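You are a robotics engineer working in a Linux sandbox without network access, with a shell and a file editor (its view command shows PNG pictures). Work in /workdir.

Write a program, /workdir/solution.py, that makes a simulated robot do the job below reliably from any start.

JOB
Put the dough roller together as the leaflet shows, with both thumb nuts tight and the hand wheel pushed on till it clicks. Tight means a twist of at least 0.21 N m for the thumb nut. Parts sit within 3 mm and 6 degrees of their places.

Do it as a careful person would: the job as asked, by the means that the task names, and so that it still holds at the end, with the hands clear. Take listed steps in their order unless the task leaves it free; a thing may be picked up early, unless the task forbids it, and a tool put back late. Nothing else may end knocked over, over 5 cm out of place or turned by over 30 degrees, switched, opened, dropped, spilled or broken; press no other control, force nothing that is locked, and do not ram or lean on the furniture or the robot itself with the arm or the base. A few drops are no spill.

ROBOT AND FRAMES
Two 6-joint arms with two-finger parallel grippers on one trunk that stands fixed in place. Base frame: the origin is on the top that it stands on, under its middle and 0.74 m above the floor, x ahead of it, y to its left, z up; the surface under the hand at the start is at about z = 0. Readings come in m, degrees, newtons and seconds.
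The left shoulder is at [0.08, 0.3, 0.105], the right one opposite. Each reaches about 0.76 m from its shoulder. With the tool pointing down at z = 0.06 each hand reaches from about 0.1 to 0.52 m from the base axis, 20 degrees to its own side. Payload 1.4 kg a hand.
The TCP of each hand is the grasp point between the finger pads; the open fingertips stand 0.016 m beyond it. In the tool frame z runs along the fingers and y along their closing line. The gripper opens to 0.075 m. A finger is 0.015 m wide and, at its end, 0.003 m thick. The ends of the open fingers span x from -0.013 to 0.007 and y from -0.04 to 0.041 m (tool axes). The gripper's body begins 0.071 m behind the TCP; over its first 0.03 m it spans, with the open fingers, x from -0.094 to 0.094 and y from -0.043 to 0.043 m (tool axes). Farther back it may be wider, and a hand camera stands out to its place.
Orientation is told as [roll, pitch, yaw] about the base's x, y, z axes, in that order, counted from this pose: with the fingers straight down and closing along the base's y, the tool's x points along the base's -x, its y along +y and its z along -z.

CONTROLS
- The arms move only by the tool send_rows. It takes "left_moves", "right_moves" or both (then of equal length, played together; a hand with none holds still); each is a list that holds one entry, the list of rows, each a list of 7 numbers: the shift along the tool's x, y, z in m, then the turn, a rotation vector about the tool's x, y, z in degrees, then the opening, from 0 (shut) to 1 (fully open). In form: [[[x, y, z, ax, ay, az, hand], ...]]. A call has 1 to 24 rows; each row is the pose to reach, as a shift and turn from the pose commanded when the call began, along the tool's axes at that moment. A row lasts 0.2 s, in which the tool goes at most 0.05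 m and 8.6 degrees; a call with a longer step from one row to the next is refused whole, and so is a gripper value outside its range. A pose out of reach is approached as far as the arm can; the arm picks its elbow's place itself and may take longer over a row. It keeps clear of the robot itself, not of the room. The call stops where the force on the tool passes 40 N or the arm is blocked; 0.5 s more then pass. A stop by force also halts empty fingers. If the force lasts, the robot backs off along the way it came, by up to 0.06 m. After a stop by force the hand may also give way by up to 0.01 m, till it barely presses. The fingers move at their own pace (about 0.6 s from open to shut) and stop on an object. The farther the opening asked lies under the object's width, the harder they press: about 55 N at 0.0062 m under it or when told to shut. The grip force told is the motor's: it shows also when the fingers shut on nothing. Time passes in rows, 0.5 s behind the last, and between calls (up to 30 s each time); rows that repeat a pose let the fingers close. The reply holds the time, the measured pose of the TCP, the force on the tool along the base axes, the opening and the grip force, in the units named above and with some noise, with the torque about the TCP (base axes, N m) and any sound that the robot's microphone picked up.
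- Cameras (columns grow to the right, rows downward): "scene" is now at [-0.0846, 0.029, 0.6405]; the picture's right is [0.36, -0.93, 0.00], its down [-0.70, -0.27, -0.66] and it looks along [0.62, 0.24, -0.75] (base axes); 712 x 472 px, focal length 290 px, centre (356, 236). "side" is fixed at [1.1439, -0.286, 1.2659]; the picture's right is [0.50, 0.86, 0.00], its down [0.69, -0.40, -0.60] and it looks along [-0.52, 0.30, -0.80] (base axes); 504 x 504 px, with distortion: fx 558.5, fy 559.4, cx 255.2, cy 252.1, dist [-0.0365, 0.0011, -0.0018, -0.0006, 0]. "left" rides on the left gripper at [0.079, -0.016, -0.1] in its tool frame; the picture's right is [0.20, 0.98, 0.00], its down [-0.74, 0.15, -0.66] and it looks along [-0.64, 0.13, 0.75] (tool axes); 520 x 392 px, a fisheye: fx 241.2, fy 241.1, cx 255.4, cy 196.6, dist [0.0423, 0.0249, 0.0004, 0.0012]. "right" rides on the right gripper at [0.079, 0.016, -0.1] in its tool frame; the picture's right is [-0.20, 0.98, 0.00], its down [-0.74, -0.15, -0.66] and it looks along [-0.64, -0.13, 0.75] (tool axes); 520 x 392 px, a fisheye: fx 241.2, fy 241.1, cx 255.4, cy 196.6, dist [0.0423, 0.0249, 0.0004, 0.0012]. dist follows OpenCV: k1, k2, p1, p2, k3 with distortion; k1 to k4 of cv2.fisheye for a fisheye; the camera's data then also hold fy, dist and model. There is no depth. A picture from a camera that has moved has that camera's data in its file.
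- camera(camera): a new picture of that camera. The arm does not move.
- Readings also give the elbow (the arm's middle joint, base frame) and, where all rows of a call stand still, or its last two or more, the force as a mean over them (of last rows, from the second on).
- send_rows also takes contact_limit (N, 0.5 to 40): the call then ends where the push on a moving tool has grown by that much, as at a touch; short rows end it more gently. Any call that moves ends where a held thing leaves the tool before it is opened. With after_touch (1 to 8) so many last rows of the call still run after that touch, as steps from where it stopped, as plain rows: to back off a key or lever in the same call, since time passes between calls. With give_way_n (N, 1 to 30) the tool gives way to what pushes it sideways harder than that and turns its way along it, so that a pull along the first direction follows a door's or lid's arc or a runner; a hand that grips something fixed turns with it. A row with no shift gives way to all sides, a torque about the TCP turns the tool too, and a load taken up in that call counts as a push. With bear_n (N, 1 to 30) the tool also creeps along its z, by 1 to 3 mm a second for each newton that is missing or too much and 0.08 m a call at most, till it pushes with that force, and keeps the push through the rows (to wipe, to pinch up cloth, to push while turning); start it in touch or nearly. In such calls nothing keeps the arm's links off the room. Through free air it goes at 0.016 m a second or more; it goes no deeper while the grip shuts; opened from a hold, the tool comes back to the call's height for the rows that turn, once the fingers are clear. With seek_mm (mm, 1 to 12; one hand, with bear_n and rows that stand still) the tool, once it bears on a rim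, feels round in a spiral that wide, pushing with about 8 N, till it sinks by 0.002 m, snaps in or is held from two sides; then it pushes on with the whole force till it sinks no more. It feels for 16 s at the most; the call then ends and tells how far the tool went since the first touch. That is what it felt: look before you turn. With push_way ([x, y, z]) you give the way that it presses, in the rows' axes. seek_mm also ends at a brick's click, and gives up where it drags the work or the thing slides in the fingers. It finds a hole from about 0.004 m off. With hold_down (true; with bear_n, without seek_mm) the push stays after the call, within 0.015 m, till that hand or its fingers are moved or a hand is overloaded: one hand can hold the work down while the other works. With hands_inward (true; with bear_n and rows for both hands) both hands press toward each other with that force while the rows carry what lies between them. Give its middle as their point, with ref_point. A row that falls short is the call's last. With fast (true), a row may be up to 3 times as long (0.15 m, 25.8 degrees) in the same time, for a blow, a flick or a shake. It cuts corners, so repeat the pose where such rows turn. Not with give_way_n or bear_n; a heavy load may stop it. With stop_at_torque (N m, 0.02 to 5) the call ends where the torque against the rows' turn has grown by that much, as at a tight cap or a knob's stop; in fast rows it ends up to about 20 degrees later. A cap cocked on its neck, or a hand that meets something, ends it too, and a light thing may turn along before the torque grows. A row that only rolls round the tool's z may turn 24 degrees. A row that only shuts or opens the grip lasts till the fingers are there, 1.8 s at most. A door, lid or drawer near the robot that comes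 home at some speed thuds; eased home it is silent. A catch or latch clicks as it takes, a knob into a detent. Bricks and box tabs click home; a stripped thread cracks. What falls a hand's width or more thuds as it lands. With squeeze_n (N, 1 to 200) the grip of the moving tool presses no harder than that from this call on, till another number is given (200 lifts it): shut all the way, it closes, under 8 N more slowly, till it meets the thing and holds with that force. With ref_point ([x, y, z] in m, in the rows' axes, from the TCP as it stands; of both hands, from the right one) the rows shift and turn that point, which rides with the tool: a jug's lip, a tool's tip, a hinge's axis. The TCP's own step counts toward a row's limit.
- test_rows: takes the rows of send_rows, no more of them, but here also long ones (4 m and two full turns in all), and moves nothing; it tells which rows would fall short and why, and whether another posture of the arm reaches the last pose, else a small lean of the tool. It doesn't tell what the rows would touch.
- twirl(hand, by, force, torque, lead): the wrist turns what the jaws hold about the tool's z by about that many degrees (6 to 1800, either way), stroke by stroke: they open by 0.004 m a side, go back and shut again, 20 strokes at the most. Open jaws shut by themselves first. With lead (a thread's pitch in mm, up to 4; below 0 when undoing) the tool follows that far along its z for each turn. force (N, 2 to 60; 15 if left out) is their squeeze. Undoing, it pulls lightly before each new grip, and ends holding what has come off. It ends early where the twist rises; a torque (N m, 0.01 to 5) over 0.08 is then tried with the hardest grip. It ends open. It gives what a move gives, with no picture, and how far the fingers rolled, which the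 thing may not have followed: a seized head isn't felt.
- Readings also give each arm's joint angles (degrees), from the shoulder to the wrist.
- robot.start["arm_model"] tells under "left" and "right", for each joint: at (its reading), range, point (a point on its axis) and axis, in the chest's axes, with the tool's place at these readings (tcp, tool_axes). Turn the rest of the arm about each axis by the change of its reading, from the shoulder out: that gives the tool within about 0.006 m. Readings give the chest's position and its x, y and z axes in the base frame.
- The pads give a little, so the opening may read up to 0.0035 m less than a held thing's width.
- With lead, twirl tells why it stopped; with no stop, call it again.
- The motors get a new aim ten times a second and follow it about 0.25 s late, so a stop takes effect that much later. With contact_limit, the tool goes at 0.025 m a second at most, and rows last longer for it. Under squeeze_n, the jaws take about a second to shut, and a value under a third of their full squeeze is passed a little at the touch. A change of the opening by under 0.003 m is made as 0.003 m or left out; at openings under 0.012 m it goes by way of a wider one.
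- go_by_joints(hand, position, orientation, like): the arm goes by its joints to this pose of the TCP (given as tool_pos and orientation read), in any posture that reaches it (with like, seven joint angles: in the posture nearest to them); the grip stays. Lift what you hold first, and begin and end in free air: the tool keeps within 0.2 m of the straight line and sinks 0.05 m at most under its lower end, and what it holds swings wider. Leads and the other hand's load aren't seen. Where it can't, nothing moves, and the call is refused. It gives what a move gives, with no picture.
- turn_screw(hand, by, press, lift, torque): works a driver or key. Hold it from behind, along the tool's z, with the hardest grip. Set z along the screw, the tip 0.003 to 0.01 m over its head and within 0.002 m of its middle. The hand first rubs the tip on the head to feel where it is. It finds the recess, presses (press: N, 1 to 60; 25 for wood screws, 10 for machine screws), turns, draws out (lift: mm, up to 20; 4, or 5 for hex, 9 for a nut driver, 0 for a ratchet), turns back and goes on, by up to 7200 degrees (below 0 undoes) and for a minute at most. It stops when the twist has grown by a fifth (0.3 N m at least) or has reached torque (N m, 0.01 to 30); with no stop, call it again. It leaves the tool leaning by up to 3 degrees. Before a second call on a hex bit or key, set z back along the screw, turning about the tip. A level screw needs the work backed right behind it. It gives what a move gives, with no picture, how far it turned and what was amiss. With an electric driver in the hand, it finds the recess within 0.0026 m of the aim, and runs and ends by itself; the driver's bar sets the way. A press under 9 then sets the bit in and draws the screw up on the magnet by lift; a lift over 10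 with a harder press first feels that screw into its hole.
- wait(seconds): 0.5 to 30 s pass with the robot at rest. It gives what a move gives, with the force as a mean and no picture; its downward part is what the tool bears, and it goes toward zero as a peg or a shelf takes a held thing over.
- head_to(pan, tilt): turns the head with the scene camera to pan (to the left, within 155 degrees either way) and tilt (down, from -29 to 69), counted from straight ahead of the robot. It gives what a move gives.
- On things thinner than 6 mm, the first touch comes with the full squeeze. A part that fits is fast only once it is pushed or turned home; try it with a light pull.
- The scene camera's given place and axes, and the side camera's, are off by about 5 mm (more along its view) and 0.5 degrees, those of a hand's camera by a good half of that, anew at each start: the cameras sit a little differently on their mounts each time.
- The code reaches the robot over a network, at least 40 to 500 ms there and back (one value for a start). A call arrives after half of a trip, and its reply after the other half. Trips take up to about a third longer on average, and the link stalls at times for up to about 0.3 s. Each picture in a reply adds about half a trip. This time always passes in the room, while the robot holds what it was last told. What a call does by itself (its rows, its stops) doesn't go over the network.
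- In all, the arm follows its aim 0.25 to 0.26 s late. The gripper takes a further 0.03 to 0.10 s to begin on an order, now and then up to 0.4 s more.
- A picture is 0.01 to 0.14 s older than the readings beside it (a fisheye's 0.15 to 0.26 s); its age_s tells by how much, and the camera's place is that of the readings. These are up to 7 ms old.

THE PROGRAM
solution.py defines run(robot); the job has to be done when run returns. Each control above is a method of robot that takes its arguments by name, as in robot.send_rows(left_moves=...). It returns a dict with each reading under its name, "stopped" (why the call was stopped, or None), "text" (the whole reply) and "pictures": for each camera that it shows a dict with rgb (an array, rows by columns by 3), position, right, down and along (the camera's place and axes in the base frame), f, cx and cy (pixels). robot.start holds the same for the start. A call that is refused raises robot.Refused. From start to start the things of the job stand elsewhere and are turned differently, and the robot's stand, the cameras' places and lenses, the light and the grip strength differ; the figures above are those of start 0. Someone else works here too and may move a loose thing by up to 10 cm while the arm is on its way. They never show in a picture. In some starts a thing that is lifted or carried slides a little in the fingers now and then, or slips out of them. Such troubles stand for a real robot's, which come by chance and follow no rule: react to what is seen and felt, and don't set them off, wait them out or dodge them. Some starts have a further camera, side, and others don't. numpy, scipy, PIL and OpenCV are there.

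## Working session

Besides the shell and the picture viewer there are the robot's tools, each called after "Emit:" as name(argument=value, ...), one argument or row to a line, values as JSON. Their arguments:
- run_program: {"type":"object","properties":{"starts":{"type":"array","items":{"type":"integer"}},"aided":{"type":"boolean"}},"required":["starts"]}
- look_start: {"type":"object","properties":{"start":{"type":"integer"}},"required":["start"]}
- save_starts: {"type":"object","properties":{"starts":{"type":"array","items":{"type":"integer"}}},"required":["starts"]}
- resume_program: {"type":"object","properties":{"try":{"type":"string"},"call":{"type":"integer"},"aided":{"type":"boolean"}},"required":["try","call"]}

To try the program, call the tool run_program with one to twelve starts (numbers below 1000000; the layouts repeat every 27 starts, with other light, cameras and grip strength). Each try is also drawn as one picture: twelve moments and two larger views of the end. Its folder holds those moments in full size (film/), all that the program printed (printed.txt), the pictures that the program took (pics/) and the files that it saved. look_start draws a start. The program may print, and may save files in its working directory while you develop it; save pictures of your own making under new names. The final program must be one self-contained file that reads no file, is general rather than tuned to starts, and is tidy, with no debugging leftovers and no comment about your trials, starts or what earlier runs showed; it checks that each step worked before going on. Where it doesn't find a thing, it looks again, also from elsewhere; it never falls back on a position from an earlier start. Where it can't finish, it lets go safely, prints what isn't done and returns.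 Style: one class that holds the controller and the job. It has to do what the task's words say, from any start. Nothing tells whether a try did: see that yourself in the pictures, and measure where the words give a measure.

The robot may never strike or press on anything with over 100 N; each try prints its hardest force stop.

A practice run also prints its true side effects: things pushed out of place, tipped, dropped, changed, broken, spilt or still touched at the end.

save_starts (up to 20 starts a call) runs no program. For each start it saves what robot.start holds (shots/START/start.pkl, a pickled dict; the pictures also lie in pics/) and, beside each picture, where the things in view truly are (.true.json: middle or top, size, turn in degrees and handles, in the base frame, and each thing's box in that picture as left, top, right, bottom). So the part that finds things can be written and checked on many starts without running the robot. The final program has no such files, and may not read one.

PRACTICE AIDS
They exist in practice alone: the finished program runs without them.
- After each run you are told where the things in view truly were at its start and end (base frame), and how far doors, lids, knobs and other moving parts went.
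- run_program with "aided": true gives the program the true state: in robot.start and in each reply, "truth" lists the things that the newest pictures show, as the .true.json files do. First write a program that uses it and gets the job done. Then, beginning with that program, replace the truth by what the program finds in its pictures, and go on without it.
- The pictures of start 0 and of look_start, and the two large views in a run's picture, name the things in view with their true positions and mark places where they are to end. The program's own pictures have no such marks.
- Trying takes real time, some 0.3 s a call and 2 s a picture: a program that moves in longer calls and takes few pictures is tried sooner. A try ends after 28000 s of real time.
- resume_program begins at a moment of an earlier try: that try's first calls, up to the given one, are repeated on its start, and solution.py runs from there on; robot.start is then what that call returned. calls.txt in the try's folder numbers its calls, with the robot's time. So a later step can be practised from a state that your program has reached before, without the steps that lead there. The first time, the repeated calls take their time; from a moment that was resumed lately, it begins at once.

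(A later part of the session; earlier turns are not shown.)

```bash
cd /workdir; cat src/e_hand.py src/c_models.py src/b_shape.py
```

```text
# ---------------------------------------------------------------- the hand's bulk, and ways to hold things

def hand_balls(side, width):
    """Rows of place (tool frame) and radius that fill the hand."""
    rows = [(x, y, -85.5, 14.5) for x, y in product(np.linspace(-80, -7, 6), np.linspace(-29, 29, 5))]
    for t in np.linspace(0, 1, 9):
        rows += [(-89 + 91 * t, y, -76, 5) for y in (-38, 38)] + [(x, -38 + 76 * t, -76, 5) for x in (-89, 2)]
    rows += [(-44, 0, z, 30) for z in (-120, -145)] + [(89, -18 * side, -112, 20)] + [(x, 0, -135, 14) for x in (0, 30, 60)]
    fingers = []
    for z, r in ((13.5, 2), (9, 2), (4.5, 2.2), (0, 2.4), (-6, 3), (-13, 3.8), (-22, 5.5), (-33, 8), (-46, 11), (-60, 12)):
        far = np.interp(-z, [-15.3, 2, 33, 58], [-6, -23, -58, -94])
        fingers += [(x, s * r, z, r) for x in np.linspace(7 - r, far + r, 6) for s in (-1, 1)]
    opening = np.vstack([np.zeros((len(rows), 4)), np.sign(fingers) * [0, 0.5, 0, 0]])
    return np.array(rows + fingers) / 1e3 + np.multiply.outer(width, opening)


def link_balls(points, axes):
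    """Balls along the upper arm, the forearm, the wrist and the motor that stands out from it."""
    balls, points = [], points + 0.078 * axes[..., 4:5, :] * (np.arange(6) == 5)[:, None]
    for first, radius, count in ((1, 0.045, 7), (2, 0.04, 8), (3, 0.04, 3), (4, 0.036, 3)):
        share = np.linspace(0, 1, count)[:, None]
        P = points[..., first, None, :] * (1 - share) + points[..., first + 1, None, :] * share
        balls.append(np.concatenate([P, 0 * P[..., :1] + radius], -1))
    return np.concatenate(balls, -2)


def room_for(P, radius, obstacles, enough=0.03):
    """The least distance of each set of balls from the obstacles, which are (shape, pose)."""
    radius, flat = np.broadcast_to(radius, P.shape[:-1]).ravel(), P.reshape(-1, 3).T.copy()
    room = np.full(len(radius), enough)
    for shape, T in obstacles:
        middle, half = apply(T, shape.centre), np.abs(T[:3, :3]) @ shape.extent + enough
        near = np.flatnonzero(flat[2] - radius < middle[2] + half[2])
        for k in (0, 1):
            near = near[np.abs(flat[k, near] - middle[k]) - radius[near] < half[k]]
        if len(near):
            room[near] = np.minimum(room[near], distance(shape, apply(inv(T), flat[:, near].T)) - radius[near])
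    return room.reshape(P.shape[:-1]).min(-1)


def room_at_bases(P, radius):
    """The least distance of each set of balls from the space that the robot keeps free round its arms' feet."""
    P = np.abs(np.stack([P[..., 0], np.abs(P[..., 1]), P[..., 2]], -1) - arm_base(1))
    foot, column = (norm(np.maximum(P - core, 0), axis=-1) for core in ([0.017, 0.091, 0.039], [0, 0, 0.13]))
    return (np.minimum(foot - 0.036, column - 0.07) - radius).min(-1)


TIP = np.array([0.001, 0, 0.012])


def holds(points, headings, leans, best_lean=None, tilts=(0,), tip=TIP):
    """Tool poses in a part's frame with the fingertips at these points (mm), and how awkward each is."""
    rows = np.array([(*p, h, lean, t) for p, h, lean, t in product(points, headings, leans, tilts)])
    R = Rotation.from_euler("ZXY", rows[:, [3, 5, 4]] * [1, 1, -1], degrees=True).as_matrix() @ DOWN
    slant = 0 if best_lean is None else rows[:, 4] - best_lean
    return pose(R, rows[:, :3] / 1e3 - R @ tip), (slant / 50) ** 2 + (rows[:, 5] / 40) ** 2 + (rows[:, 1] / 45) ** 2


def handling(grasps, width, entry, turns, above=None, fall=0, loose=0, span=0, way=Z, mass=0.0, turn_cost=0.0,
             skews=(0,), tilts=(0,), tolerance=(0.6, 0.6, 2.5, 2, 2, 1.5), vague=1.6):
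    """How a kind of part is held (`width`) and where it begins to engage (`entry`, along `way` from its seat).

    `turns` are the ways round in which it may go in, `fall` is how far it may slide home by itself, and `loose`
    how far from home it then stays. It engages `span` to either side of its middle. In a tight place the fingers
    may come askew or tilted, since they right the part as they close. `vague` is how far its sighted place may be off."""
    return Record(grasps=grasps[0], cost=grasps[1], width=(width + np.zeros(len(grasps[0]))) / 1e3, entry=entry / 1e3, above=(above or entry + 28) / 1e3,
                  fall=fall / 1e3, loose=loose / 1e3, ends=np.outer([-span, span], Y) / 1e3, way=way, mass=mass, turns=turns,
                  turn_cost=turn_cost + np.zeros(len(turns)), skews=list(product(skews, tilts)), tolerance=variance(*tolerance), vague=vague / 1e3)


def or_else(usual, spare):
    return np.concatenate([usual[0], spare[0]]), np.r_[usual[1], spare[1] + 4]


def block_holds(height, leans, best_lean=10):
    """Grasps across a block's width, or else along one of its flanges; and their widths."""
    grasps = or_else(holds([(0, 0, height)], (0, 180), leans, best_lean),
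                     holds([(0, -9, height), (0, 9, height)], (90, 270), leans, best_lean))
    return grasps, np.abs(grasps[0][:, :2, 1]) @ [40.8, 25.4]


LEANS, HALF_TURN = range(-45, 51, 5), turned(Z, [0, 180])
NUT_RIM = (0, 0, 12)
LOWER_AXIS = SLOT_FLOOR + BRASS_HEIGHT
UPPER_AXIS = LOWER_AXIS + BLUE_HEIGHT - 0.2
BLOCK = dict(turns=HALF_TURN, skews=(0, 15, -15, 30, -30), tilts=(0, 10, -10, 20, -20))
ROLLER = dict(grasps=holds([(0, 0, 0)], (-90, 90), LEANS, -15, range(-30, 31, 10), 0 * TIP), width=44, entry=9, span=CHEEK,
              mass=0.68, turns=turned(Y, range(-40, 41, 10)), turn_cost=(np.arange(-40, 41, 10) / 35) ** 2,
              tolerance=(0.8, 0.8, 2.5, 0.7, 6, 0.5))
HANDLING = {
    "bearing": handling(*block_holds(11, LEANS), entry=POST_TOP - SLOT_FLOOR, fall=45, mass=0.13, **BLOCK),
    "block": handling(*block_holds(30, LEANS), entry=POST_TOP - LOWER_AXIS, fall=20, mass=0.04, **BLOCK),
    "cap": handling(*block_holds(16, LEANS), entry=POST_TOP - UPPER_AXIS, fall=15, mass=0.13, **BLOCK),
    "drive roller": handling(above=POST_TOP - LOWER_AXIS + 20, **ROLLER),
    "upper roller": handling(above=POST_TOP - UPPER_AXIS + 25, **ROLLER),
    "bridge": handling(holds([(0, y, 13) for y in (0, 25, -25, 55, -55)], (-90, 90), LEANS, -15), 22, STUD_TOP - POST_TOP,
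                       (turned(Y, [0, -4, -8])[:, None] @ HALF_TURN).reshape(-1, 4, 4), fall=6, span=CHEEK, mass=0.27,
                       turn_cost=np.repeat([0, 1.5, 4], 2), skews=(0, 15, -15, 30, -30), tolerance=(0.4, 0.4, 2, 0.7, 2, 0.2)),
    "nut": handling(holds([NUT_RIM], range(0, 360, 20), range(0, 57, 4), 20), 31, STUD_TOP - NUT_SEAT,
                    turned(Z, range(0, 360, 20)), loose=7.5, tilts=(0, 15, -15), vague=3.6),
    "plate": handling(holds([(0, y, 7) for y in (0, 20, -20, 45, -45, 70, -70)], (-90, 90), LEANS, -15), 55,
                      REST_PIN_TOP - REST_TOP, (turned(Y, [0, 5, -2.5, -5])[:, None] @ HALF_TURN).reshape(-1, 4, 4), above=29, fall=9,
                      span=PLATE_Y, mass=0.08, turn_cost=np.repeat([0, 0.3, 0.1, 0.3], 2), skews=(0, 8, -8, 15, -15), tolerance=(0.5, 0.5, 2, 1, 2, 0.3)),
    "wheel": handling(or_else(holds([(-29, 0, 5)], (0,), range(10, 61, 5), 25), holds([(0, -26, 29)], (-90, 90), LEANS, 0, (0, 20, -20))),
                      16, 18, turned(Y, range(-40, 41, 10)), way=-Y, mass=0.19),
}

PLACES, HEADINGS = np.array(list(product(np.arange(0.12, 0.5, 0.04), np.arange(-0.3, 0.7, 0.04), [0]))), turned(Z, np.arange(16) * 22.5)
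VANTAGES = holds([(x, y, z) for x, y in ((0, 0), (-50, 0), (0, 50), (0, -50), (50, 0)) for z in (55, 85, 120)],
                 range(0, 360, 30), (-20, 0, 20, 40), 0, (0, 25, -25, 45, -45))[0]

# Ways to hold a block that has to be tipped over: from all round.
TIPPING = {kind: handling(*block_holds(1e3 * SHAPES[kind].centre[2], range(-180, 180, 9), None), 0, [], skews=(0, 15, -15)) for kind in BLOCKS}

# Ways to hold the bridge by its end, to swing it round on the table.
BRIDGE_END = np.concatenate([holds([(x, CHEEK, 6)], [heading], range(0, 46, 5))[0] for x, heading in ((-27, 0), (27, 180))])

# Look-alikes are sought together, and large things first.
ROLLERS, BUSHES = ("drive roller", "upper roller"), ("bearing", "cap")
STANDS = {"drive roller": "cradle", "upper roller": "cradle", "wheel": "stand"}
FAMILIES = [ROLLERS, ("wheel",), ("plate",), ("bridge",), ("block",), BUSHES, ("nut",)]


def lie_of(thing):
    """The way of resting on the table that is nearest to how a thing lies."""
    if thing.kind not in BLOCKS:
        return LIES[thing.kind][0]
    return max(*LIES[thing.kind], FLIPS[thing.kind], key=lambda lie: lie[2, :3] @ thing.pose[2, :3])


def family_of(kind):
    return next(family for family in FAMILIES if kind in family)


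# The leaflet's steps: a kind of part, and its seats in the frame.
STEPS = [(kind, [shift(np.array(seat) / 1e3) for seat in seats]) for kind, seats in (
    ("bearing", [(0, s * CHEEK, SLOT_FLOOR) for s in (1, -1)]),
    ("drive roller", [(0, 0, LOWER_AXIS)]),
    ("block", [(0, s * CHEEK, LOWER_AXIS) for s in (1, -1)]),
    ("upper roller", [(0, 0, UPPER_AXIS)]),
    ("cap", [(0, s * CHEEK, UPPER_AXIS) for s in (1, -1)]),
    ("bridge", [(0, 0, POST_TOP)]),
    ("nut", [(STUD, s * CHEEK, NUT_SEAT) for s in (1, -1)]),
    ("plate", [(s * PLATE_X, 0, REST_TOP) for s in (1, -1)]),
    ("wheel", [(0, -147, LOWER_AXIS)]))]


# ---------------------------------------------------------------- the things, in millimetres
# Each is modelled as it sits in the roller: x away from the robot, y along the rollers to the gears, z up.

CHEEK, STUD, PLATE_X, PLATE_Y = 116.0, 28.2, 67.9, 80.5
SLOT_FLOOR, POST_TOP, STUD_TOP, PIN_TOP, REST_TOP, REST_PIN_TOP = 50.0, 138.1, 161.2, 147.5, 77.8, 89.0
BRASS_HEIGHT, BLUE_HEIGHT, NUT_SEAT = 20.0, 47.5, 146.2


def frame_solids():
    solids = [box(-104, 104, -140, 140, 1, 6.2, WHITE)]
    for s in (-1, 1):
        solids += [box(-39.6, 39.6, s * 108, s * 123.7, 6.2, SLOT_FLOOR, RED, 0.4),
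                   box(s * 34.6, s * 39.9, -108, 108, 6.2, 39.3, RED, 0.5),
                   rod(2, STUD, s * CHEEK, 3.9, POST_TOP, STUD_TOP), rod(2, -STUD, s * CHEEK, 3.6, POST_TOP, PIN_TOP, weight=0.3)]
        for r in (-1, 1):
            solids += [box(r * 15.7, r * 39.6, s * 108, s * 123.7, SLOT_FLOOR, POST_TOP, RED, 0.4),
                       box(r * 48.4, r * 88.5, s * 72.8, s * 88.4, 6.2, REST_TOP, PLAIN, 0.6),
                       rod(2, r * PLATE_X, s * PLATE_Y, 3, REST_TOP, REST_PIN_TOP)]
    return solids


def block_solids(height, tint, grooves):
    return ([box(-14.4, 14.4, -8.8, 8.8, 0, height, tint, 0.3)]
            + [box(-20.4, 20.4, s * 8.8, s * 12.7, 0, height, tint, 0.3) for s in (-1, 1)]
            + [rod(1, 0, z, 6.5, -12.7, 12.7, cut=True) for z in grooves])


def roller_solids(stub):
    return [rod(1, 0, 0, 22.2, -90.1, 90.1, WHITE), rod(1, 0, 0, 13, -98.3, 98.3), rod(1, 0, 0, 5.9, -stub, 133.5),
            rod(1, 0, 0, 25.5, 133.5, 141.7, BLACK, 0.05)]


def bridge_solids():
    solids = [box(-11.1, 11.1, -104, 104, 3.6, 8, WHITE, 0.5), box(-10.4, 10.4, -69.8, 69.8, 8, 22.2, BLACK, 1.8)]
    for s in (-1, 1):
        solids += [box(-40, 40, s * 104, s * 128, 0, 8, WHITE, 0.5)]
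        solids += [rod(2, r * STUD, s * CHEEK, 4.8, 0, 8, cut=True) for r in (-1, 1)]
    return solids


SHAPES = {
    "frame": shape_of(frame_solids()),
    "bearing": shape_of(block_solids(BRASS_HEIGHT, BRASS, [BRASS_HEIGHT]), 0.001),
    "cap": shape_of(block_solids(BRASS_HEIGHT, BRASS, [0]), 0.001),
    "block": shape_of(block_solids(BLUE_HEIGHT, BLUE, [0, BLUE_HEIGHT]), 0.001),
    "drive roller": shape_of(roller_solids(154.5) + [rod(1, 0, 0, 8.5, -136.5, -132.5)]),
    "upper roller": shape_of(roller_solids(134.5)),
    "bridge": shape_of(bridge_solids(), 0.0015),
    "nut": shape_of([rod(2, 0, 0, 15.1, 6.25, 18, BLACK), rod(2, 0, 0, 9.9, 0, 6.25, weight=0.5),
                     rod(2, 0, 0, 4.8, 0, 18, cut=True)], 0.001),
    "plate": shape_of([box(-27.5, 27.5, -95.7, 95.7, 0, 12, WHITE, 0.3)]
                      + [rod(2, 0, s * PLATE_Y, 4.5, 0, 12, cut=True) for s in (-1, 1)], 0.0015),
    "wheel": shape_of([rod(1, 0, 0, 42, -8, 8, RED), rod(1, 0, 0, 16, -9, 9, RED), rod(1, 0, 0, 7.3, -9, 9, cut=True),
                       rod(1, 0, 33.5, 8, -37, -8, BLACK, 0.3)] + [rod(1, 0, 0, 33.9, s * 7, s * 8, cut=True) for s in (-1, 1)], 0.0015),
    "tin": shape_of([rod(2, 0, 0, 66, 0, 164, weight=0.5), rod(2, 0, 0, 67.5, 155, 164), rod(2, 0, 0, 66.4, 48, 108),
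                     rod(2, 0, 0, 12, 164, 178)], 0.005),
    "mast": shape_of([rod(2, 0, 0, 62, 0, 650)], 0.05),
    "cradle": shape_of([box(-45, 45, -110, 110, -34, -28)] + [box(-45, 45, s * 110, s * 122, -34, -4) for s in (-1, 1)], 0.05),
    "stand": shape_of([box(-38, 38, -24, 24, -52, -46), box(-30, 30, -13, 13, -46, -26)], 0.05),
    "leaflet": shape_of([box(0, 3, -212, 212, 0, 303, WHITE)], 0.006),
}

# How each thing stands at the start, above its place on the table.
RESTS = {kind: np.eye(4) for kind in SHAPES} | {
    "drive roller": shift(0.034 * Z), "upper roller": shift(0.034 * Z), "wheel": shift(0.052 * Z),
    "leaflet": pose(rot(rad(30) * Y))}

# How else things may lie: the blocks upright or on one of four sides, the others on the table or on top of something.
# A bearing that is upside down is a cap.
BLOCKS = ("bearing", "cap", "block")
SIDES = rot(np.array([0 * X, X, Y, -X, -Y]) * np.pi / 2)
LIES = {kind: pose(SIDES, np.outer(np.abs(SIDES[:, 2]) @ SHAPES[kind].extent, Z)) @ shift(-SHAPES[kind].centre) for kind in BLOCKS}
LIES |= {kind: shift(np.outer([0.023 * ("roller" in kind), 0.055, 0.095], Z)) for kind in SHAPES if kind not in BLOCKS}
FLIPS = {kind: pose(rot(np.pi * Y), 2 * SHAPES[kind].centre) for kind in BLOCKS}

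# The turn about the upright after which a thing looks the same, or within which it is sought.
PERIODS = {"nut": 0.1, "bearing": np.pi, "cap": np.pi, "block": np.pi, "plate": np.pi, "bridge": np.pi,
           "frame": np.pi, "leaflet": np.pi}

# The left hand's camera in the tool frame, and its fingers' outlines from their inner faces. The right is mirrored.
MOUNT = pose(Rotation.from_matrix([[0.20282, -0.73845, -0.64308], [0.97922, 0.15315, 0.13296],
                                   [0.0003, -0.65669, 0.75416]]).as_matrix(), [0.07905, -0.0161, -0.1001])
FINGERS = np.array([
    [[5.6, 24.3, -68.0], [7.1, 22.7, -49.3], [7.1, 7.1, -12.4], [7.3, 2.5, 12.9],
     [-4.0, 0.3, 15.3], [-19.7, 0.5, -2.1], [-45.7, 2.0, -33.2], [-80.0, 2.0, -68.0]],
    [[6.6, -25.0, -61.5], [6.8, -24.9, -54.4], [6.6, -7.4, -12.3], [7.1, -2.8, 11.7],
     [-3.0, 0.2, 14.4], [-20.8, -0.3, -2.9], [-51.7, -1.9, -46.6], [-80.0, -2.0, -68.0]]]) / 1e3
FULL_OPENING = 0.075


# ---------------------------------------------------------------- solids and their edges

PLAIN, WHITE, RED, BLUE, BLACK, BRASS = range(6)


def box(x0, x1, y0, y1, z0, z1, tint=PLAIN, fillet=0.0, weight=1.0):
    a, b = np.array([x0, y0, z0]) / 1e3, np.array([x1, y1, z1]) / 1e3
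    return Record(mid=(a + b) / 2, half=np.abs(b - a) / 2, axis=None, tint=tint, fillet=fillet / 1e3,
                  weight=weight, cut=False)


def rod(axis, u, v, radius, low, high, tint=PLAIN, weight=1.0, cut=False):
    """A cylinder along a coordinate axis; u and v are its other two coordinates."""
    return Record(mid=np.insert([u / 1e3, v / 1e3], axis, (low + high) / 2e3),
                  half=np.insert([radius / 1e3] * 2, axis, abs(high - low) / 2e3),
                  axis=axis, tint=tint, fillet=0.0, weight=weight, cut=cut)


def clearance(solid, P):
    """Signed distance of points from a solid."""
    d = [np.abs(P[..., k] - solid.mid[k]) for k in range(3)]
    if solid.axis is None:
        d = np.array([a - half for a, half in zip(d, solid.half)])
    else:
        k, i, j = solid.axis, (solid.axis + 1) % 3, (solid.axis + 2) % 3
        d = np.array([d[k] - solid.half[k], np.hypot(d[i], d[j]) - solid.half[i]])
    return norm(np.maximum(d, 0), axis=0) + np.minimum(d.max(0), 0)


def distance(shape, P):
    d = np.min([clearance(s, P) for s in shape.solids], 0)
    for s in shape.cuts:
        d = np.maximum(d, -clearance(s, P))
    return d


def edge_samples(solid, step):
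    """Rows of place, tangent, the two faces' normals, rounding radius, flank (of a rod) and weight."""
    mid, half, fillet, rows = solid.mid, solid.half, solid.fillet, []

    def spread(length):
        count = max(2, round(length / step))
        return (2 * np.arange(count)[:, None] + 1) / count - 1

    def add(P, tangent, first, second, radius, flank):
        rows.append(np.hstack([np.broadcast_to(a, (len(P), np.shape(a)[-1]))
                               for a in (P, tangent, first, second, [radius, flank, solid.weight])]))

    for k in range(3) if solid.axis is None else [solid.axis]:
        e, u, v = np.roll(AXES, -k, 0)
        along = mid + spread(2 * half[k]) * (half[k] - fillet) * e
        for a in (-1, 1):
            if solid.axis is None:
                for b in (-1, 1):
                    add(along + (a * u + b * v) * (half - fillet), e, a * u, b * v, fillet, 0)
                continue
            radius = half @ u
            angle = np.pi * spread(max(2 * np.pi * radius, 10 * step))
            out = np.cos(angle) * u + np.sin(angle) * v
            add(mid + a * half * e + radius * out, np.cross(e, out), a * e, -out if solid.cut else out, 0, 0)
            if not solid.cut:
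                add(along, e, u, v, radius, a)
    return np.vstack(rows)


def shape_of(parts, step=0.002):
    """A model: its solids, and points on the edges that remain when they are joined."""
    shape = Record(solids=[s for s in parts if not s.cut], cuts=[s for s in parts if s.cut], slack=0.0, outlines={})
    rows = np.vstack([edge_samples(s, step) for s in parts if s.weight])
    first, second, radius, flank = rows[:, 6:9], rows[:, 9:12], rows[:, 12:13], rows[:, 13]
    corner = rows[:, :3] + radius * (first + second)
    filled = [distance(shape, corner + 1.5e-4 * (a * first + b * second)) < 0 for a, b in product((-1, 1), repeat=2)]
    rows = rows[(flank != 0) | filled[0] & (np.sum(filled, 0) % 2 == 1)]
    shape.P, shape.tangent, shape.first, shape.second = (rows[:, k:k + 3] for k in (0, 3, 6, 9))
    shape.radius, shape.flank, shape.weight, shape.step = *rows[:, 12:].T, np.full((len(rows), 1), step)
    shape.mid = np.array([s.mid for s in shape.solids])
    shape.half = np.array([s.half - 0.4 * s.fillet - 1e-4 for s in shape.solids])
    shape.round = np.array([(np.arange(3) != s.axis) & (s.axis is not None) for s in shape.solids])
    shape.tint = np.array([s.tint for s in shape.solids])
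    low, high = (shape.mid - shape.half).min(0), (shape.mid + shape.half).max(0)
    shape.centre, shape.extent = (low + high) / 2, (high - low) / 2
    return shape


def joined(shape, part, place):
    """How a model looks with a part added at a place. Its edges have some slack, since parts have play."""
    moved = vars(part) | {"P": part.P + place, "mid": part.mid + place}
    rows = {name: np.concatenate([vars(shape)[name], moved[name]])
            for name in ("P", "tangent", "first", "second", "radius", "flank", "weight", "step", "mid", "half", "round", "tint")}
    return Record(**vars(shape) | rows | {"slack": 0.0005, "outlines": {}})


def ray_hits(shape, eye, rays):
    """How far along each ray (in its own length) it enters each solid; inf where it misses."""
    start, rays = eye - shape.mid, np.where(np.abs(rays) < 1e-9, 1e-9, rays)
    near, far = -np.inf, np.inf
    for k in range(3):
        middle, width = -start[:, k] / rays[:, k:k + 1], shape.half[:, k] / np.abs(rays[:, k:k + 1])
        near, far = np.maximum(near, middle - width), np.minimum(far, middle + width)
    rods = shape.round.any(1)
    if rods.any():
        plane, start = shape.round[rods], start[rods]
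        a, b = rays ** 2 @ plane.T, rays @ (start * plane).T
        square = b * b - a * ((start ** 2 * plane).sum(1) - (shape.half[rods] * plane).max(1) ** 2)
        root = np.sqrt(np.maximum(square, 0))
        near[:, rods] = np.where(square > 0, np.maximum(near[:, rods], (-b - root) / a), np.inf)
        far[:, rods] = np.minimum(far[:, rods], (root - b) / a)
    return np.where((near < far) & (far > 0), near, np.inf)


def seen_edges(shape, eye):
    """The edge points that the shape itself doesn't hide: index, place, outward direction."""
    sight = shape.P - eye
    faces = (shape.first * sight).sum(1) < 0, (shape.second * sight).sum(1) < 0
    out, ridge = unit(np.cross(shape.tangent, sight)), unit(shape.first + shape.second)
    out *= np.where(shape.flank != 0, shape.flank, np.sign((out * ridge).sum(1) + 1e-12))[:, None]
    rim = (faces[0] != faces[1]) | (shape.flank != 0)
    square = sight - shape.tangent * (sight * shape.tangent).sum(1, keepdims=True)
    near = np.minimum(shape.radius / norm(square, axis=1), 1)[:, None]
    P = shape.P + shape.radius[:, None] * np.where(rim[:, None], np.sqrt(1 - near ** 2) * out - near * unit(square), ridge)
    index = np.flatnonzero(faces[0] | rim)
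    rays = P[index] - eye
    index = index[ray_hits(shape, eye, rays).min(1) > 1 - 6e-4 / norm(rays, axis=1)]
    return index, P[index], out[index]


def outline(shape, eye, count=80):
    """Points where a coloured solid ends, seen from about there: place, outward direction, tint."""
    direction, level = np.round(4 * unit(eye - shape.centre)), round(2 * np.log2(norm(eye - shape.centre)))
    key = (*direction, level)
    if key not in shape.outlines:
        eye = shape.centre + unit(direction + 0.01) * 2 ** (level / 2)
        index, P, out = seen_edges(shape, eye)
        hits = [ray_hits(shape, eye, P + way * 0.002 * out - eye) for way in (-1, 1)]
        inner, outer = (np.where(np.isfinite(h.min(1)), shape.tint[h.argmin(1)], PLAIN) for h in hits)
        share = norm(np.cross(shape.tangent[index], unit(P - eye)), axis=1) * (inner != PLAIN) * (inner != outer)
        share = share / np.sqrt(np.bincount(inner, share)[inner] + 1e-9)
        pick = np.searchsorted(np.cumsum(share), (np.arange(count) + 0.5) / count * share.sum())
        shape.outlines[key] = np.column_stack([P, out, inner])[pick] if len(P) else np.zeros((count, 7))
    return shape.outlines[key]
```

```bash
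cd /workdir; cat dev/harness.py dev/build.py dev/s_drop.py dev/drops.py dev/ed.py dev/fake.py; cat tmp/x1.py
```

```text
# ================= dev harness
import pickle, base64, time, traceback, functools
np.set_printoptions(suppress=True, linewidth=200, precision=2)
MMDEG = np.array([1e3] * 3 + [180 / np.pi] * 3)
LOG = Record(calls=0, depth=0, view=None, drawn=[], t0=time.time(), parts=0, A=None, extra=None, texts=[], fits=[], plays=False, screwing=False, file=open('log.txt', 'w'))
COLS = [(0, 255, 0), (0, 255, 255), (255, 0, 255), (255, 255, 0)]


def say(*a):
    print("%4d" % LOG.calls + "  " * LOG.depth, *a, flush=True, file=LOG.file)
    if a[0] in ("END", "LOST", "STOPPED", "TEXT", "tighten", "HUNT", "PUSH"):
        print("%4d" % LOG.calls, *a, flush=True)


class Counted:
    def __init__(self, robot):
        self.r, self.start, self.Refused = robot, robot.start, robot.Refused

    def __getattr__(self, name):
        def call(**k):
            out = getattr(self.r, name)(**k)
            LOG.calls += 1
            if out.get("clock", 0) > CAP:
                raise KeyboardInterrupt
            if out.get("stopped"):
                say("STOPPED", name, out["stopped"])
            if "out of reach" in out.get("text", ""):
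                say("REACH", [l for l in out["text"].splitlines() if "out of reach" in l])
            for l in out.get("text", "").splitlines():
                if l.strip() and "joints allow" not in l and "out of reach" not in l and not l.startswith(("clock", "left_", "right_", "chest", "head pan", "stops so far", "hardest press")) and name != "camera" and not l.startswith("stopped"):
                    say("TEXT", name, l[:200])
                    LOG.texts.append(l)
            return out
        return call


def overlay(view, shape, T, col):
    if LOG.view is not view.rgb:
        LOG.view, LOG.im = view.rgb, cv2.resize(view.rgb, None, fx=2, fy=2, interpolation=cv2.INTER_CUBIC)
    P = edges_in(view, shape, T)[0]
    if len(P):
        for u in (project(view, apply(T, P)) + .5) * 2 - .5:
            cv2.circle(LOG.im, (int(round(u[0])), int(round(u[1]))), 0, COLS[col], -1)
    cv2.imwrite("o%04d.jpg" % LOG.calls, (LOG.im[::-1, ::-1] if view.fisheye else LOG.im)[..., ::-1], [1, 88])


def traced(name, before=None, after=None):
    f = getattr(Assembler, name)

    def g(self, *a, **k):
        memo = before(self, *a, **k) if before else None
        LOG.depth += 1
        try:
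            out = f(self, *a, **k)
        finally:
            LOG.depth -= 1
        if after:
            after(self, out, memo, *a, **k)
        return out
    setattr(Assembler, name, g)


def dump(A, tag):
    kinds = {id(s): k for k, s in SHAPES.items()}
    d = {k: v for k, v in vars(A).items() if k not in ("robot", "reply", "fixtures", "get_ready", "built")}
    d["fixtures"] = [(kinds.get(id(s)) or s, T) for s, T in A.fixtures]
    pickle.dump((LOG.calls, d, LOG.extra), open("s%04d_%s.pkl" % (LOG.calls, tag.replace(" ", "")), "wb"))


_fit = fit
def fit(*a, **k):
    LOG.fit = _fit(*a, **k)
    LOG.fits = LOG.fits[-30:] + [LOG.fit]
    return LOG.fit


_seek = seek
def seek(*a, **k):
    LOG.fit = _seek(*a, **k)
    return LOG.fit


def force(A, arm):
    return "F %s w %.1f" % (np.round(A.reply[arm.name + "_ft_force"], 0), arm.width * 1e3)


def a_sight(A, out, memo, arm, view, shape, T, doubt, enough):
    kind = next((k for k, s in SHAPES.items() if s is shape), "built")
    say("sight", arm.name, kind, "q %.2f n %d" % (LOG.fit.quality, LOG.fit.support), None if out is None else gap(T, out) * MMDEG,
        "err", np.degrees(arm.error[:6]), arm.error[6:8] * 1e3, arm.error[8:] * MMDEG)
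    overlay(view, shape, inv(view.pose) @ (T if out is None else out), 2 * (out is None))


def a_held(A, out, memo, arm, view):
    say("held", "q %.2f n %d" % (LOG.fit.quality, LOG.fit.support), gap(memo, arm.held.grip) * MMDEG)
    overlay(Record(**vars(view) | {"free": view.whole}), SHAPES[arm.held.kind], inv(arm.mount) @ arm.held.grip, 1)


DATA, DOWN4 = [], pose(DOWN)
def a_play(A, out, memo, arm, *a, **k):
    DATA.append((LOG.calls, arm.side, arm.held and arm.held.kind, arm.held and arm.held.grip, memo, arm.q, arm.aim, A.reply[arm.name + "_ft_force"], A.reply[arm.name + "_torque"]))
    if LOG.plays:
        say("step", "yaw %.1f" % np.degrees(yaw_of(A.tool(arm) @ DOWN4)), force(A, arm), A.reply[arm.name + "_grip_force"], A.reply[arm.name + "_torque"], np.degrees(arm.aim - arm.q))
traced("play", lambda A, arm, *a, **k: arm.q, a_play)


def a_follow(A, out, memo, arm, path, *a, **k):
    if VERBOSE:
        say("follow", arm.name, len(path), "moved", np.degrees(path[-1] - memo), "miss", np.degrees(arm.q - path[-1]), force(A, arm))


def b_part(A, kind, seat):
    LOG.extra = None
    dump(A, kind)
    if LOG.parts >= PARTS:
        raise KeyboardInterrupt
    LOG.parts += 1
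    say("=====", kind, seat[:3, 3] * 1e3, "clock", A.reply["clock"], "real %.0f" % (time.time() - LOG.t0))


def b_pick(A, p):
    say("pick", p.arm.name, p.thing.kind, "at", p.thing.pose[:3, 3] * 1e3, "yaw %.0f" % np.degrees(yaw_of(p.thing.pose)), "merit %.2f" % p.merit,
        "z", p.grasp[:3, 2], "up", p.thing.pose[2, :3], "stop", None if p.last else (p.goal[:2, 3], p.goal[2, :3]))


def b_put(A, arm, seat):
    LOG.extra = (arm.name, seat)
    dump(A, "put")
    say("put_in")


def a_down(A, out, memo, arm, seat):
    say("let_down", out, "at", gap(A.frame @ seat, A.tool(arm) @ arm.held.grip) * MMDEG if arm.held else None, force(A, arm))


traced("sight", None, a_sight)
traced("sight_held", lambda A, arm, view: arm.held.grip, a_held)
traced("follow", lambda A, arm, *a, **k: arm.q, a_follow)
traced("fit_part", b_part)
traced("pick", b_pick, lambda A, out, m, p: say("picked", out, force(A, p.arm)))
traced("put_in", b_put, lambda A, out, m, *a: say("put", out))
def b_inspect(A, *a):
    LOG.fits = []
def a_inspect(A, out, memo, arm, thing, seat, heights, *a):
    fits = LOG.fits[-len(heights):]
    best = max(fits, key=lambda f: f.quality + 0.1 * (f is fits[0]))
    say("inspect", thing.kind, "q", np.array([f.quality for f in fits]), "n %d" % best.support, None if out is None else gap(seat, out) * MMDEG)
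    overlay(LOG.last, SHAPES[thing.kind], best.pose, 1)
traced("inspect", b_inspect, a_inspect)
traced("hand_view", None, lambda A, out, *a: setattr(LOG, "last", out))
traced("wiggle", lambda A, arm, seat, h: say("wiggle from", gap(A.frame @ seat, A.tool(arm) @ arm.held.grip) * MMDEG, force(A, arm)))
traced("check", None, lambda A, out, m, *a: say("check", out))
traced("shove", lambda A, t, r: say("shove", t.pose[:2, 3] * 1e3), lambda A, out, m, *a: say("pulled", out))
traced("travel", None, lambda A, out, m, arm, goal: out or say("TRAVEL FAILED", np.degrees(goal), np.degrees(arm.q)))
traced("put_down", lambda A, *a: say("put_down"))
traced("let_go", lambda A, *a: say("let_go"))
traced("let_down", lambda A, arm, seat: say("let_down from", gap(A.frame @ seat, A.tool(arm) @ arm.held.grip) * MMDEG), a_down)
traced("trim", lambda A, arm, T, point, *a: gap(A.tool(arm) @ shift(point), T @ shift(point)) * MMDEG,
       lambda A, out, m, arm, T, point, *a: say("trim", out, m, "->", gap(A.tool(arm) @ shift(point), T @ shift(point)) * MMDEG))
traced("route", None, lambda A, out, m, arm, goal: say("route", arm.name, len(out), "to", np.degrees(goal).round(0)))
traced("survey", lambda A, *a, **k: len(A.things), lambda A, out, n, *a, **k: n != len(A.things) and say("known", " ".join("%s(%d,%d)" % (t.kind[:5], *t.pose[:2, 3] * 1e3) for t in A.things)))
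traced("search", lambda A, kinds: say("search", kinds[:2]), lambda A, out, m, kinds: say("missing", {k: A.missing([k]) for k in kinds if A.missing([k])}))
traced("find_tins", None, lambda A, *a: say("tins", [(T[:2, 3] * 1e3).round() for s, T in A.fixtures if s is SHAPES["tin"]]))
traced("mind_grip", lambda A, arm: arm.held and arm.width < arm.held.width - GRIP_PLAY and say("LOST", arm.held.kind, "w %.1f" % (arm.width * 1e3), "at", A.tool(arm)[:3, 3] * 1e3))
traced("look_at", lambda A, t: say("look_at", t.kind, t.pose[:3, 3] * 1e3))
traced("hunt", lambda A, t: say("HUNT", t.kind, t.pose[:3, 3] * 1e3))
traced("push", lambda A, t, p, f: say("PUSH", t.kind, p * 1e3))
traced("confirm", None, lambda A, out, m, arm, t: say("confirm", out, t.kind, t.sure, t.pose[:3, 3] * 1e3, "up", t.pose[2, :3]))
traced("choose", lambda A, *a: time.process_time(), lambda A, out, m, *a: say("chose merit %.1f reach %.1f in %.1f s" % (out.merit, out.reach, time.process_time() - m)))
traced("stroke", None, lambda A, out, m, arm, nut: say("stroke", arm.name, len(out) * STROKE_STEP, out[0][:3, 2] if len(out) else None))
traced("tighten", lambda A, *a: (dump(A, "tighten"), setattr(LOG, "plays", True)), lambda A, out, m, *a: (say("tighten", out), setattr(LOG, "plays", False)))
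traced("press", lambda A, arm, f: A.tool(arm), lambda A, out, m, arm, f: say("press", f, "moved", gap(m, A.tool(arm)) * MMDEG, A.snapped))
traced("relax", lambda A, arm: LOG.screwing and say("turned", force(A, arm), A.reply[arm.name + "_grip_force"], A.reply[arm.name + "_torque"], np.degrees(arm.aim - arm.q)))
traced("screw", lambda A, *a: (dump(A, "screw"), setattr(LOG, "screwing", True)), lambda A, *a: setattr(LOG, "screwing", False))
traced("push_on", lambda A, *a: dump(A, "push"))

_fit_part, _screw, _push = Assembler.fit_part, Assembler.screw, Assembler.push_on
SEEN = {}
def d_fit_part(A, kind, seat):
    n = SEEN[kind] = SEEN.get(kind, -1) + 1
    done = [t for t in A.fitted if t.kind == kind]
    if n < len(done):
        return done[n]
    if A.only is None or kind.split()[0] in A.only:
        return _fit_part(A, kind, seat)
    return Record(pose=shift(-5 * Z), done=True)
def d_after(f):
    def g(A, thing, seat):
        global TWIST
        if thing is not None and not getattr(thing, "done", False):
            if A.only and "strip" in A.only and SEEN["nut"] == 1:
                TWIST = 1.2
            f(A, thing, seat)
            thing.done = True
    return g
Assembler.fit_part, Assembler.screw, Assembler.push_on = d_fit_part, d_after(_screw), d_after(_push)


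def run(robot):
    A = LOG.A = Assembler(Counted(robot))
    A.only = None
    if ONLY and "left_tool_pos" in robot.start:
        here = np.r_[robot.start["left_tool_pos"], robot.start["right_tool_pos"]]
        key = min(ONLY, key=lambda k: norm(here - k))
        A.only = ONLY[key] if norm(here - key) < 0.002 else None
        say("only", A.only)
    try:
        if RESUME:
            LOG.calls, d, extra = pickle.loads(base64.b64decode(RESUME))
            d["fixtures"] = [(SHAPES[s] if isinstance(s, str) else s, T) for s, T in d["fixtures"]]
            vars(A).update(d)
            A.get_ready = lambda: None
            if "left_tool_pos" in robot.start:
                A.take(robot.start)
            else:
                A.take(A.robot.wait(seconds=0.5))
            script(A, extra)
        else:
            A.work()
    except KeyboardInterrupt:
        say("dev stop")
    except Exception:
        traceback.print_exc(file=__import__("sys").stdout)
    LOG.extra = None
    dump(A, "end")
    pickle.dump(DATA, open("data.pkl", "wb"))
    say("END fitted", len(A.fitted), "clock", A.reply["clock"], "real %.0f" % (time.time() - LOG.t0))


def script(A, extra):
    if extra:
        arm = next(a for a in A.arms if a.name == extra[0])
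        thing = arm.held
        A.put_in(arm, extra[1]) and A.check(arm, thing, extra[1], 0.55)
    A.work()
"""python3 dev/build.py [parts=N] [resume=state.pkl] [script=file] [v=1] | final"""
import sys,glob,base64
o=dict(a.split('=') for a in sys.argv[1:] if '=' in a)
s=''.join(open(f).read() for f in sorted(glob.glob('/workdir/src/*.py')))
if 'final' not in sys.argv:
    s+=open('/workdir/dev/harness.py').read()
    s+='\nPARTS, VERBOSE, RESUME = %s, %s, %r\n'%(o.get('parts',99),o.get('v',0),base64.b64encode(open(glob.glob(o['resume'])[0],'rb').read()).decode() if 'resume' in o else None)
    import pickle
    only={}
    for item in o.get('only','').split(';'):
        if item:
            st,kinds=item.split(':');d=pickle.load(open(f'/workdir/shots/{st}/start.pkl','rb'))
            only[tuple(round(v,3) for v in d['left_tool_pos']+d['right_tool_pos'])]=kinds.split(',')
    s+='ONLY = %r\nCAP = %s\n'%(only,o.get('cap',2400))
    if 'script' in o: s+=open(o['script']).read()
compile(s,'s','exec');open('/workdir/solution.py','w').write(s)

# dev only: opens the fingers in mid-carry, to exercise the recovery; nuts aren't screwed, no wheel
DROP = Record(armed=False, left=0, rng=None, odds={"bearing": .45, "block": .45, "cap": .45, "bridge": 1, "plate": 1})
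def b_fit(A, kind, seat):
    if DROP.rng is None:
        DROP.rng = np.random.default_rng(int(abs(A.robot.start["left_tool_pos"][0]) * 1e4 + abs(A.robot.start["right_tool_pos"][1]) * 1e7))
    if kind == "wheel":
        raise KeyboardInterrupt
    DROP.armed = DROP.rng.random() < DROP.odds.get(kind, 0)
traced("fit_part", b_fit)
Assembler.screw = lambda A, thing, seat: None
_follow = Assembler.follow
_travel = Assembler.travel
def d_travel(A, arm, goal):
    if DROP.armed and arm.held:
        DROP.armed = False
        other = A.arms[arm is A.arms[0]]
        path = [arm.q] + A.route(arm, np.clip(goal, LOW, HIGH))
        u = DROP.rng.uniform(0.25, 1.1) * (len(path) - 1)
        k = min(int(u), len(path) - 2)
        A.follow(arm, path[1:k + 1] + [path[k] + min(u - k, 1) * (path[k + 1] - path[k])], pause=1)
        held, arm.held = arm.held, None
        A.set_fingers(arm, held.width + 0.006)
        arm.held = held
        LOG.extra = (arm.name, np.eye(4))
        say("TEXT", "DROP", held.kind, (A.tool(arm) @ held.grip)[:3, 3] * 1e3, "in frame", (inv(A.frame) @ A.tool(arm) @ held.grip)[:3, 3] * 1e3)
        dump(A, "drop")
        A.set_fingers(arm, 0)
    return _travel(A, arm, goal)
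Assembler.travel = d_travel
exec(open('/workdir/dev/fake.py').read())
import re
def view_at(A,run,call,pics=None,data=None):
    pics=pics or shots_of(run);data=data or pickle.load(open(f'/workdir/runs/{run}/data.pkl','rb'))
    p=picture(pics[call])
    for arm in A.arms:
        rows=[d for d in data if d[0]<=call and d[1]==arm.side]
        if rows: arm.q=rows[-1][5]
        arm.width=.075;arm.held=None
    if 'scene' in pics[call]: return None,A.scene_view(p)
    arm=A.arms['right' in pics[call]]
    return arm,A.hand_view(arm,p)
def cases(pattern='03[2-9]_start*'):
    "run, call of the loss, kind, place, calls of the hunt's pictures"
    out=[]
    for f in sorted(glob.glob(f'/workdir/runs/{pattern}/log.txt')):
        run=f.split('/')[-2];L=open(f).read().splitlines()
        for i,l in enumerate(L):
            m=re.match(r'\s*(\d+)\s+LOST (.*) w 0.0 at \[(.*)\]',l)
            if m:
                j=next((j for j in range(i,min(i+60,len(L))) if ' HUNT ' in L[j]),None)
                if j is None: continue
                k=next(k for k in range(j+1,len(L)) if re.search('chose|search|END|=====|confirm|dev stop',L[k]))
                a,b=int(L[j].split()[0]),int(L[k].split()[0])
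                out.append((run,int(m[1]),m[2],np.array(m[3].split(),float)/1e3,[c for c in shots_of(run) if a<c<=b][:3]))
    return out
def state_before(run,call,kind,place):
    fs=[f for f in sorted(glob.glob(f'/workdir/runs/{run}/s[0-9]*.pkl')) if int(f.split('/')[-1][1:5])<=call]
    A,_=state(fs[-1]);held=[a.held for a in A.arms if a.held]
    t=held[0] if held else min((t for t in A.things if t.kind in family_of(kind)),key=lambda t:norm(t.pose[:2,3]-place[:2]))
    A.lose(t);t.pose=pose(t.pose[:3,:3],place)
    for a in A.arms: a.held=None
    for f in A.fitted: A.built=joined(A.built,SHAPES[f.kind],(inv(A.frame)@f.pose)[:3,3])
    return A,t
def sub(f,a,b,n=1):
    p='/workdir/'+f if '/' in f else __import__('glob').glob('/workdir/src/'+f+'_*.py')[0]
    s=open(p).read();assert s.count(a)==n,(f,s.count(a),a[:80]);open(p,'w').write(s.replace(a,b))
def method(f,name,new):
    import re
    p=__import__('glob').glob('/workdir/src/'+f+'_*.py')[0];s=open(p).read()
    m=re.search(r'^    def %s\(.*?(?=^    def |^    # ---|^def |\Z)'%name,s,re.S|re.M);assert m,name
    tail=m[0][len(m[0].rstrip('\n')):]
    open(p,'w').write(s[:m.start()]+(new.strip('\n')+tail if new.strip() else '')+s[m.end():])
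exec(open('/workdir/dev/lib.py').read())
def reading(qs):
    d={'stopped':None}
    for (n,side),q in zip((('left',1),('right',-1)),qs):
        T=forward(side,q)[0];d[n+'_tool_pos']=T[:3,3];d[n+'_orientation']=Rotation.from_matrix(T[:3,:3]@DOWN).as_euler('xyz',degrees=True);d[n+'_width']=.075
    return d
PARK=[rad([135,10,75,70,0,0]),rad([-60,-10,85,70,0,0])]
def world(st):
    A=Assembler(Record(start=reading(PARK)));ps=[picture(f) for f in scenes(st)[-3:]]
    f=A.find_frame(ps[0]);vs=[A.scene_view(p) for p in ps];l=A.find_leaflet(vs[0])
    for v in (vs[1],vs[0],vs[2]): A.survey(v)
    return A,vs,f,l
def campose(p): return pose(rot(rotvec(np.array([p['right'],p['down'],p['along']]).T)),p['position'])
def replay010():
    d=pickle.load(open('/workdir/shots/0/start.pkl','rb'));A=Assembler(Record(start=d));A.find_frame(d['pictures']['scene'])
    for arm in A.arms:
        arm.told=inv(forward(arm.side,arm.q)[0])@campose(d['pictures'][arm.name]);arm.mount=find_mount(view_of(d['pictures'][arm.name]),arm.side,.075)[0]
    return A
def shot(A,path,width):
    p=picture(path);arm=A.arms['right' in path];arm.q=inverse(arm.side,campose(p)@inv(arm.told));arm.width=width
    A.robot=Record(camera=lambda camera:{'pictures':{camera:p}});return arm,A.look(arm)
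def state(f):
    A=Assembler(Record(start=reading(PARK)));n,d,extra=pickle.load(open(glob.glob(f)[0],'rb'))
    d["fixtures"] = [(SHAPES[s] if isinstance(s, str) else s, T) for s, T in d["fixtures"]];vars(A).update(d);return A,extra
def shots_of(run):
    "call number -> picture path"
    calls=[int(l.split()[0]) for l in open(f'/workdir/runs/{run}/calls.txt') if 'camera' in l and l.split()[0].isdigit()]
    pics=sorted((f[:-4] for f in glob.glob(f'/workdir/runs/{run}/pics/*.png') if '/000_' not in f),key=lambda f:int(f.split('/')[-1].split('_')[0]))
    assert len(calls)==len(pics),(len(calls),len(pics))
    return dict(zip(calls,pics))
exec(open('/workdir/dev/drops.py').read())
C=cases();pickle.dump(C,open('tmp/cases.pkl','wb'))
for i,c in enumerate(C): print(i,c[0],c[1],c[2],(c[3]*1e3).round(),c[4])
ims=[]
for run,call in (('036_start78',26),('036_start81',289),('036_start88',29),('036_start85',303)):
    c=next(c for c in C if c[:2]==(run,call));P=shots_of(run)
    for k in (c[4]*2)[:3]: ims.append(picture(P[k])['rgb'][::-1,::-1])
sheet(ims,3,'tmp/m.png')
```

```bash
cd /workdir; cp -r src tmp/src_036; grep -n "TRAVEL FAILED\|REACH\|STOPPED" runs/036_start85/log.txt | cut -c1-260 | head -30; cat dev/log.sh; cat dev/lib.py
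```

```text
471: 410               REACH ["left hand out of reach, approached as far as the arm can: row 19 (row 19: the arm would meet the robot's body; short by 0.005 m and 1.0 degrees)"]
473: 414             REACH ["left hand out of reach, approached as far as the arm can: row 6 (row 6: the arm would meet the robot's body; short by 0.004 m and 1.0 degrees)"]
479: 421             REACH ["left hand out of reach, approached as far as the arm can: row 2 (row 2: the arm would meet the robot's body; short by 0.015 m and 6.0 degrees)"]
481: 424             REACH ["left hand out of reach, approached as far as the arm can: row 1 (row 1: the arm would meet the robot's body; short by 0.005 m and 2.0 degrees)"]
482: 426       TRAVEL FAILED [-75.14 -14.62 128.14  51.8   -1.81  19.08] [-55.54 -53.15 159.81  28.18 -22.19  27.19]
487: 427             REACH ["left hand out of reach, approached as far as the arm can: row 1 (row 1: the arm would meet the robot's body; short by 0.004 m and 1.0 degrees)"]
489: 431             REACH ['right hand out of reach, approached as far as the arm can: row 8 (row 8: the arm would meet the other arm; short by 0.036 m and 5.0 degrees)']
491: 434             REACH ['right hand out of reach, approached as far as the arm can: row 2 (row 2: the arm would meet the other arm; short by 0.018 m and 3.0 degrees)']
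492: 436             STOPPED go_by_joints stopped (left hand): the arm was blocked (hand on the other arm); the commanded pose is now the measured one
493: 436       TRAVEL FAILED [80.92 29.43 77.82 60.22 -0.56 -9.46] [69.75 27.88 77.63 60.59 -2.55 -9.3 ]
498: 437             STOPPED send_rows stopped in row 6 (right hand): the force on the tool passed its limit at 256 N (the readings are from after the stop); the commanded pose is now the measured one
500: 440             REACH ["left hand out of reach, approached as far as the arm can: row 2 (row 2: the arm would meet the robot's body; short by 0.011 m and 8.0 degrees)"]
502: 443             REACH ["left hand out of reach, approached as far as the arm can: row 1 (row 1: the arm would meet the robot's body; short by 0.004 m and 2.0 degrees)"]
503: 445       TRAVEL FAILED [-79.8   14.38 105.76  74.43   4.87  14.44] [-54.69 -49.28 161.42  32.68 -20.21  31.51]
508: 446             REACH ["left hand out of reach, approached as far as the arm can: row 1 (row 1: the arm would meet the robot's body; short by 0.005 m and 3.0 degrees)"]
511: 450             REACH ['right hand out of reach, approached as far as the arm can: row 3 (row 3: the arm would meet the other arm; short by 0.015 m and 3.0 degrees)']
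513: 452       REACH ['right hand out of reach, approached as far as the arm can: row 4 (row 4: the arm would meet the other arm; short by 0.026 m and 4.0 degrees)']
515: 454       REACH ["left hand out of reach, approached as far as the arm can: row 2 (row 2: the arm would meet the robot's body; short by 0.02 m and 6.0 degrees)"]
#!/bin/bash
# log.sh run [from] [to] [width]
grep -v "joints allow\|stops so far\|clock: " /workdir/runs/$1/log.txt | sed 's/ err \[.*//; s/  */ /g' | awk -v a=${2:-0} -v b=${3:-99999} '($1+0>=a && $1+0<=b) || $1+0==0' | cut -c1-${4:-190}
import glob,json,pickle,sys,time
import os
_s=''.join(open(_f).read() for _f in sorted(glob.glob('/workdir/src/*.py')));open('/workdir/tmp/all.py','w').write(_s);exec(compile(_s,'/workdir/tmp/all.py','exec'))
np.set_printoptions(suppress=True,linewidth=170,precision=4)
def picture(path):
    d=json.load(open(path+'.json')); d['rgb']=cv2.imread(path+'.png')[...,::-1].copy(); return d
def sheet(ims,cols,out,gamma=1):
    h=max(i.shape[0] for i in ims);w=max(i.shape[1] for i in ims);rows=-(-len(ims)//cols)
    W=np.zeros((rows*h,cols*w,3),np.uint8)
    for k,im in enumerate(ims): W[k//cols*h:k//cols*h+im.shape[0],k%cols*w:k%cols*w+im.shape[1]]=im
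    cv2.imwrite(out,(255*(W[...,::-1]/255.)**gamma).astype(np.uint8))
COLS=[(0,255,0),(0,255,255),(255,0,255),(255,255,0)]
def draw(view,items,sc=2,crop=None,occ=True):
    "items: (shape, pose in camera frame)"
    im=cv2.resize(view.rgb,None,fx=sc,fy=sc,interpolation=cv2.INTER_CUBIC);im=(255*(im/255.)**.8).astype(np.uint8);us=[]
    for k,(sh,T) in enumerate(items):
        P=edges_in(view,sh,T,[it for j,it in enumerate(items) if j!=k] if occ else ())[0]
        if not len(P): us.append(np.zeros((0,2)));continue
        uv=project(view,apply(T,P));us.append(uv)
        for u in (uv+.5)*sc-.5: cv2.circle(im,(int(round(u[0])),int(round(u[1]))),0 if sc<4 else 1,COLS[k%4],-1)
    if crop is not None and len(us[0]):
        lo=np.maximum((us[0].min(0)-crop)*sc,0).astype(int);hi=((us[0].max(0)+crop)*sc).astype(int);im=im[lo[1]:hi[1],lo[0]:hi[0]]
    return im[::-1,::-1].copy() if view.fisheye else im
def tintim(v):
    C=np.array([[0,0,0],[255,255,255],[255,0,0],[0,80,255],[0,200,0],[255,200,0]]);im=np.clip(np.tensordot(v.tints,C,(0,0)),0,255).astype(np.uint8);im[v.free==0]//=4;im[v.free==0]+=40
    return im[::-1,::-1].copy() if v.fisheye else im
def scenes(st): return [f[:-4] for f in sorted(glob.glob(glob.glob(f'/workdir/runs/00[789]_start{st}/pics')[0]+'/*scene.png'))]
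def marks(view,shape,T,others=(),sc=2,im=None):
    "edge points coloured by support: green on edge, red off, blue no edge"
    P,tangent,weight=edges_in(view,shape,T,others);Q=apply(T,P);px=project(view,Q);run=(project(view,Q+.01*tangent@T[:3,:3].T)-px)*100
    off,clear=match(view,px,unit(run)[:,::-1]*[1,-1],2)
    im=cv2.resize(view.rgb,None,fx=sc,fy=sc,interpolation=cv2.INTER_CUBIC);im=(255*(im/255.)**.8).astype(np.uint8)
    for u,o,c in zip((px+.5)*sc-.5,off,clear): cv2.circle(im,(int(round(u[0])),int(round(u[1]))),1,(0,120,255) if c<.4 else (0,255,0) if abs(o)<.9 else (255,0,255),-1)
    return im[::-1,::-1].copy() if view.fisheye else im
```

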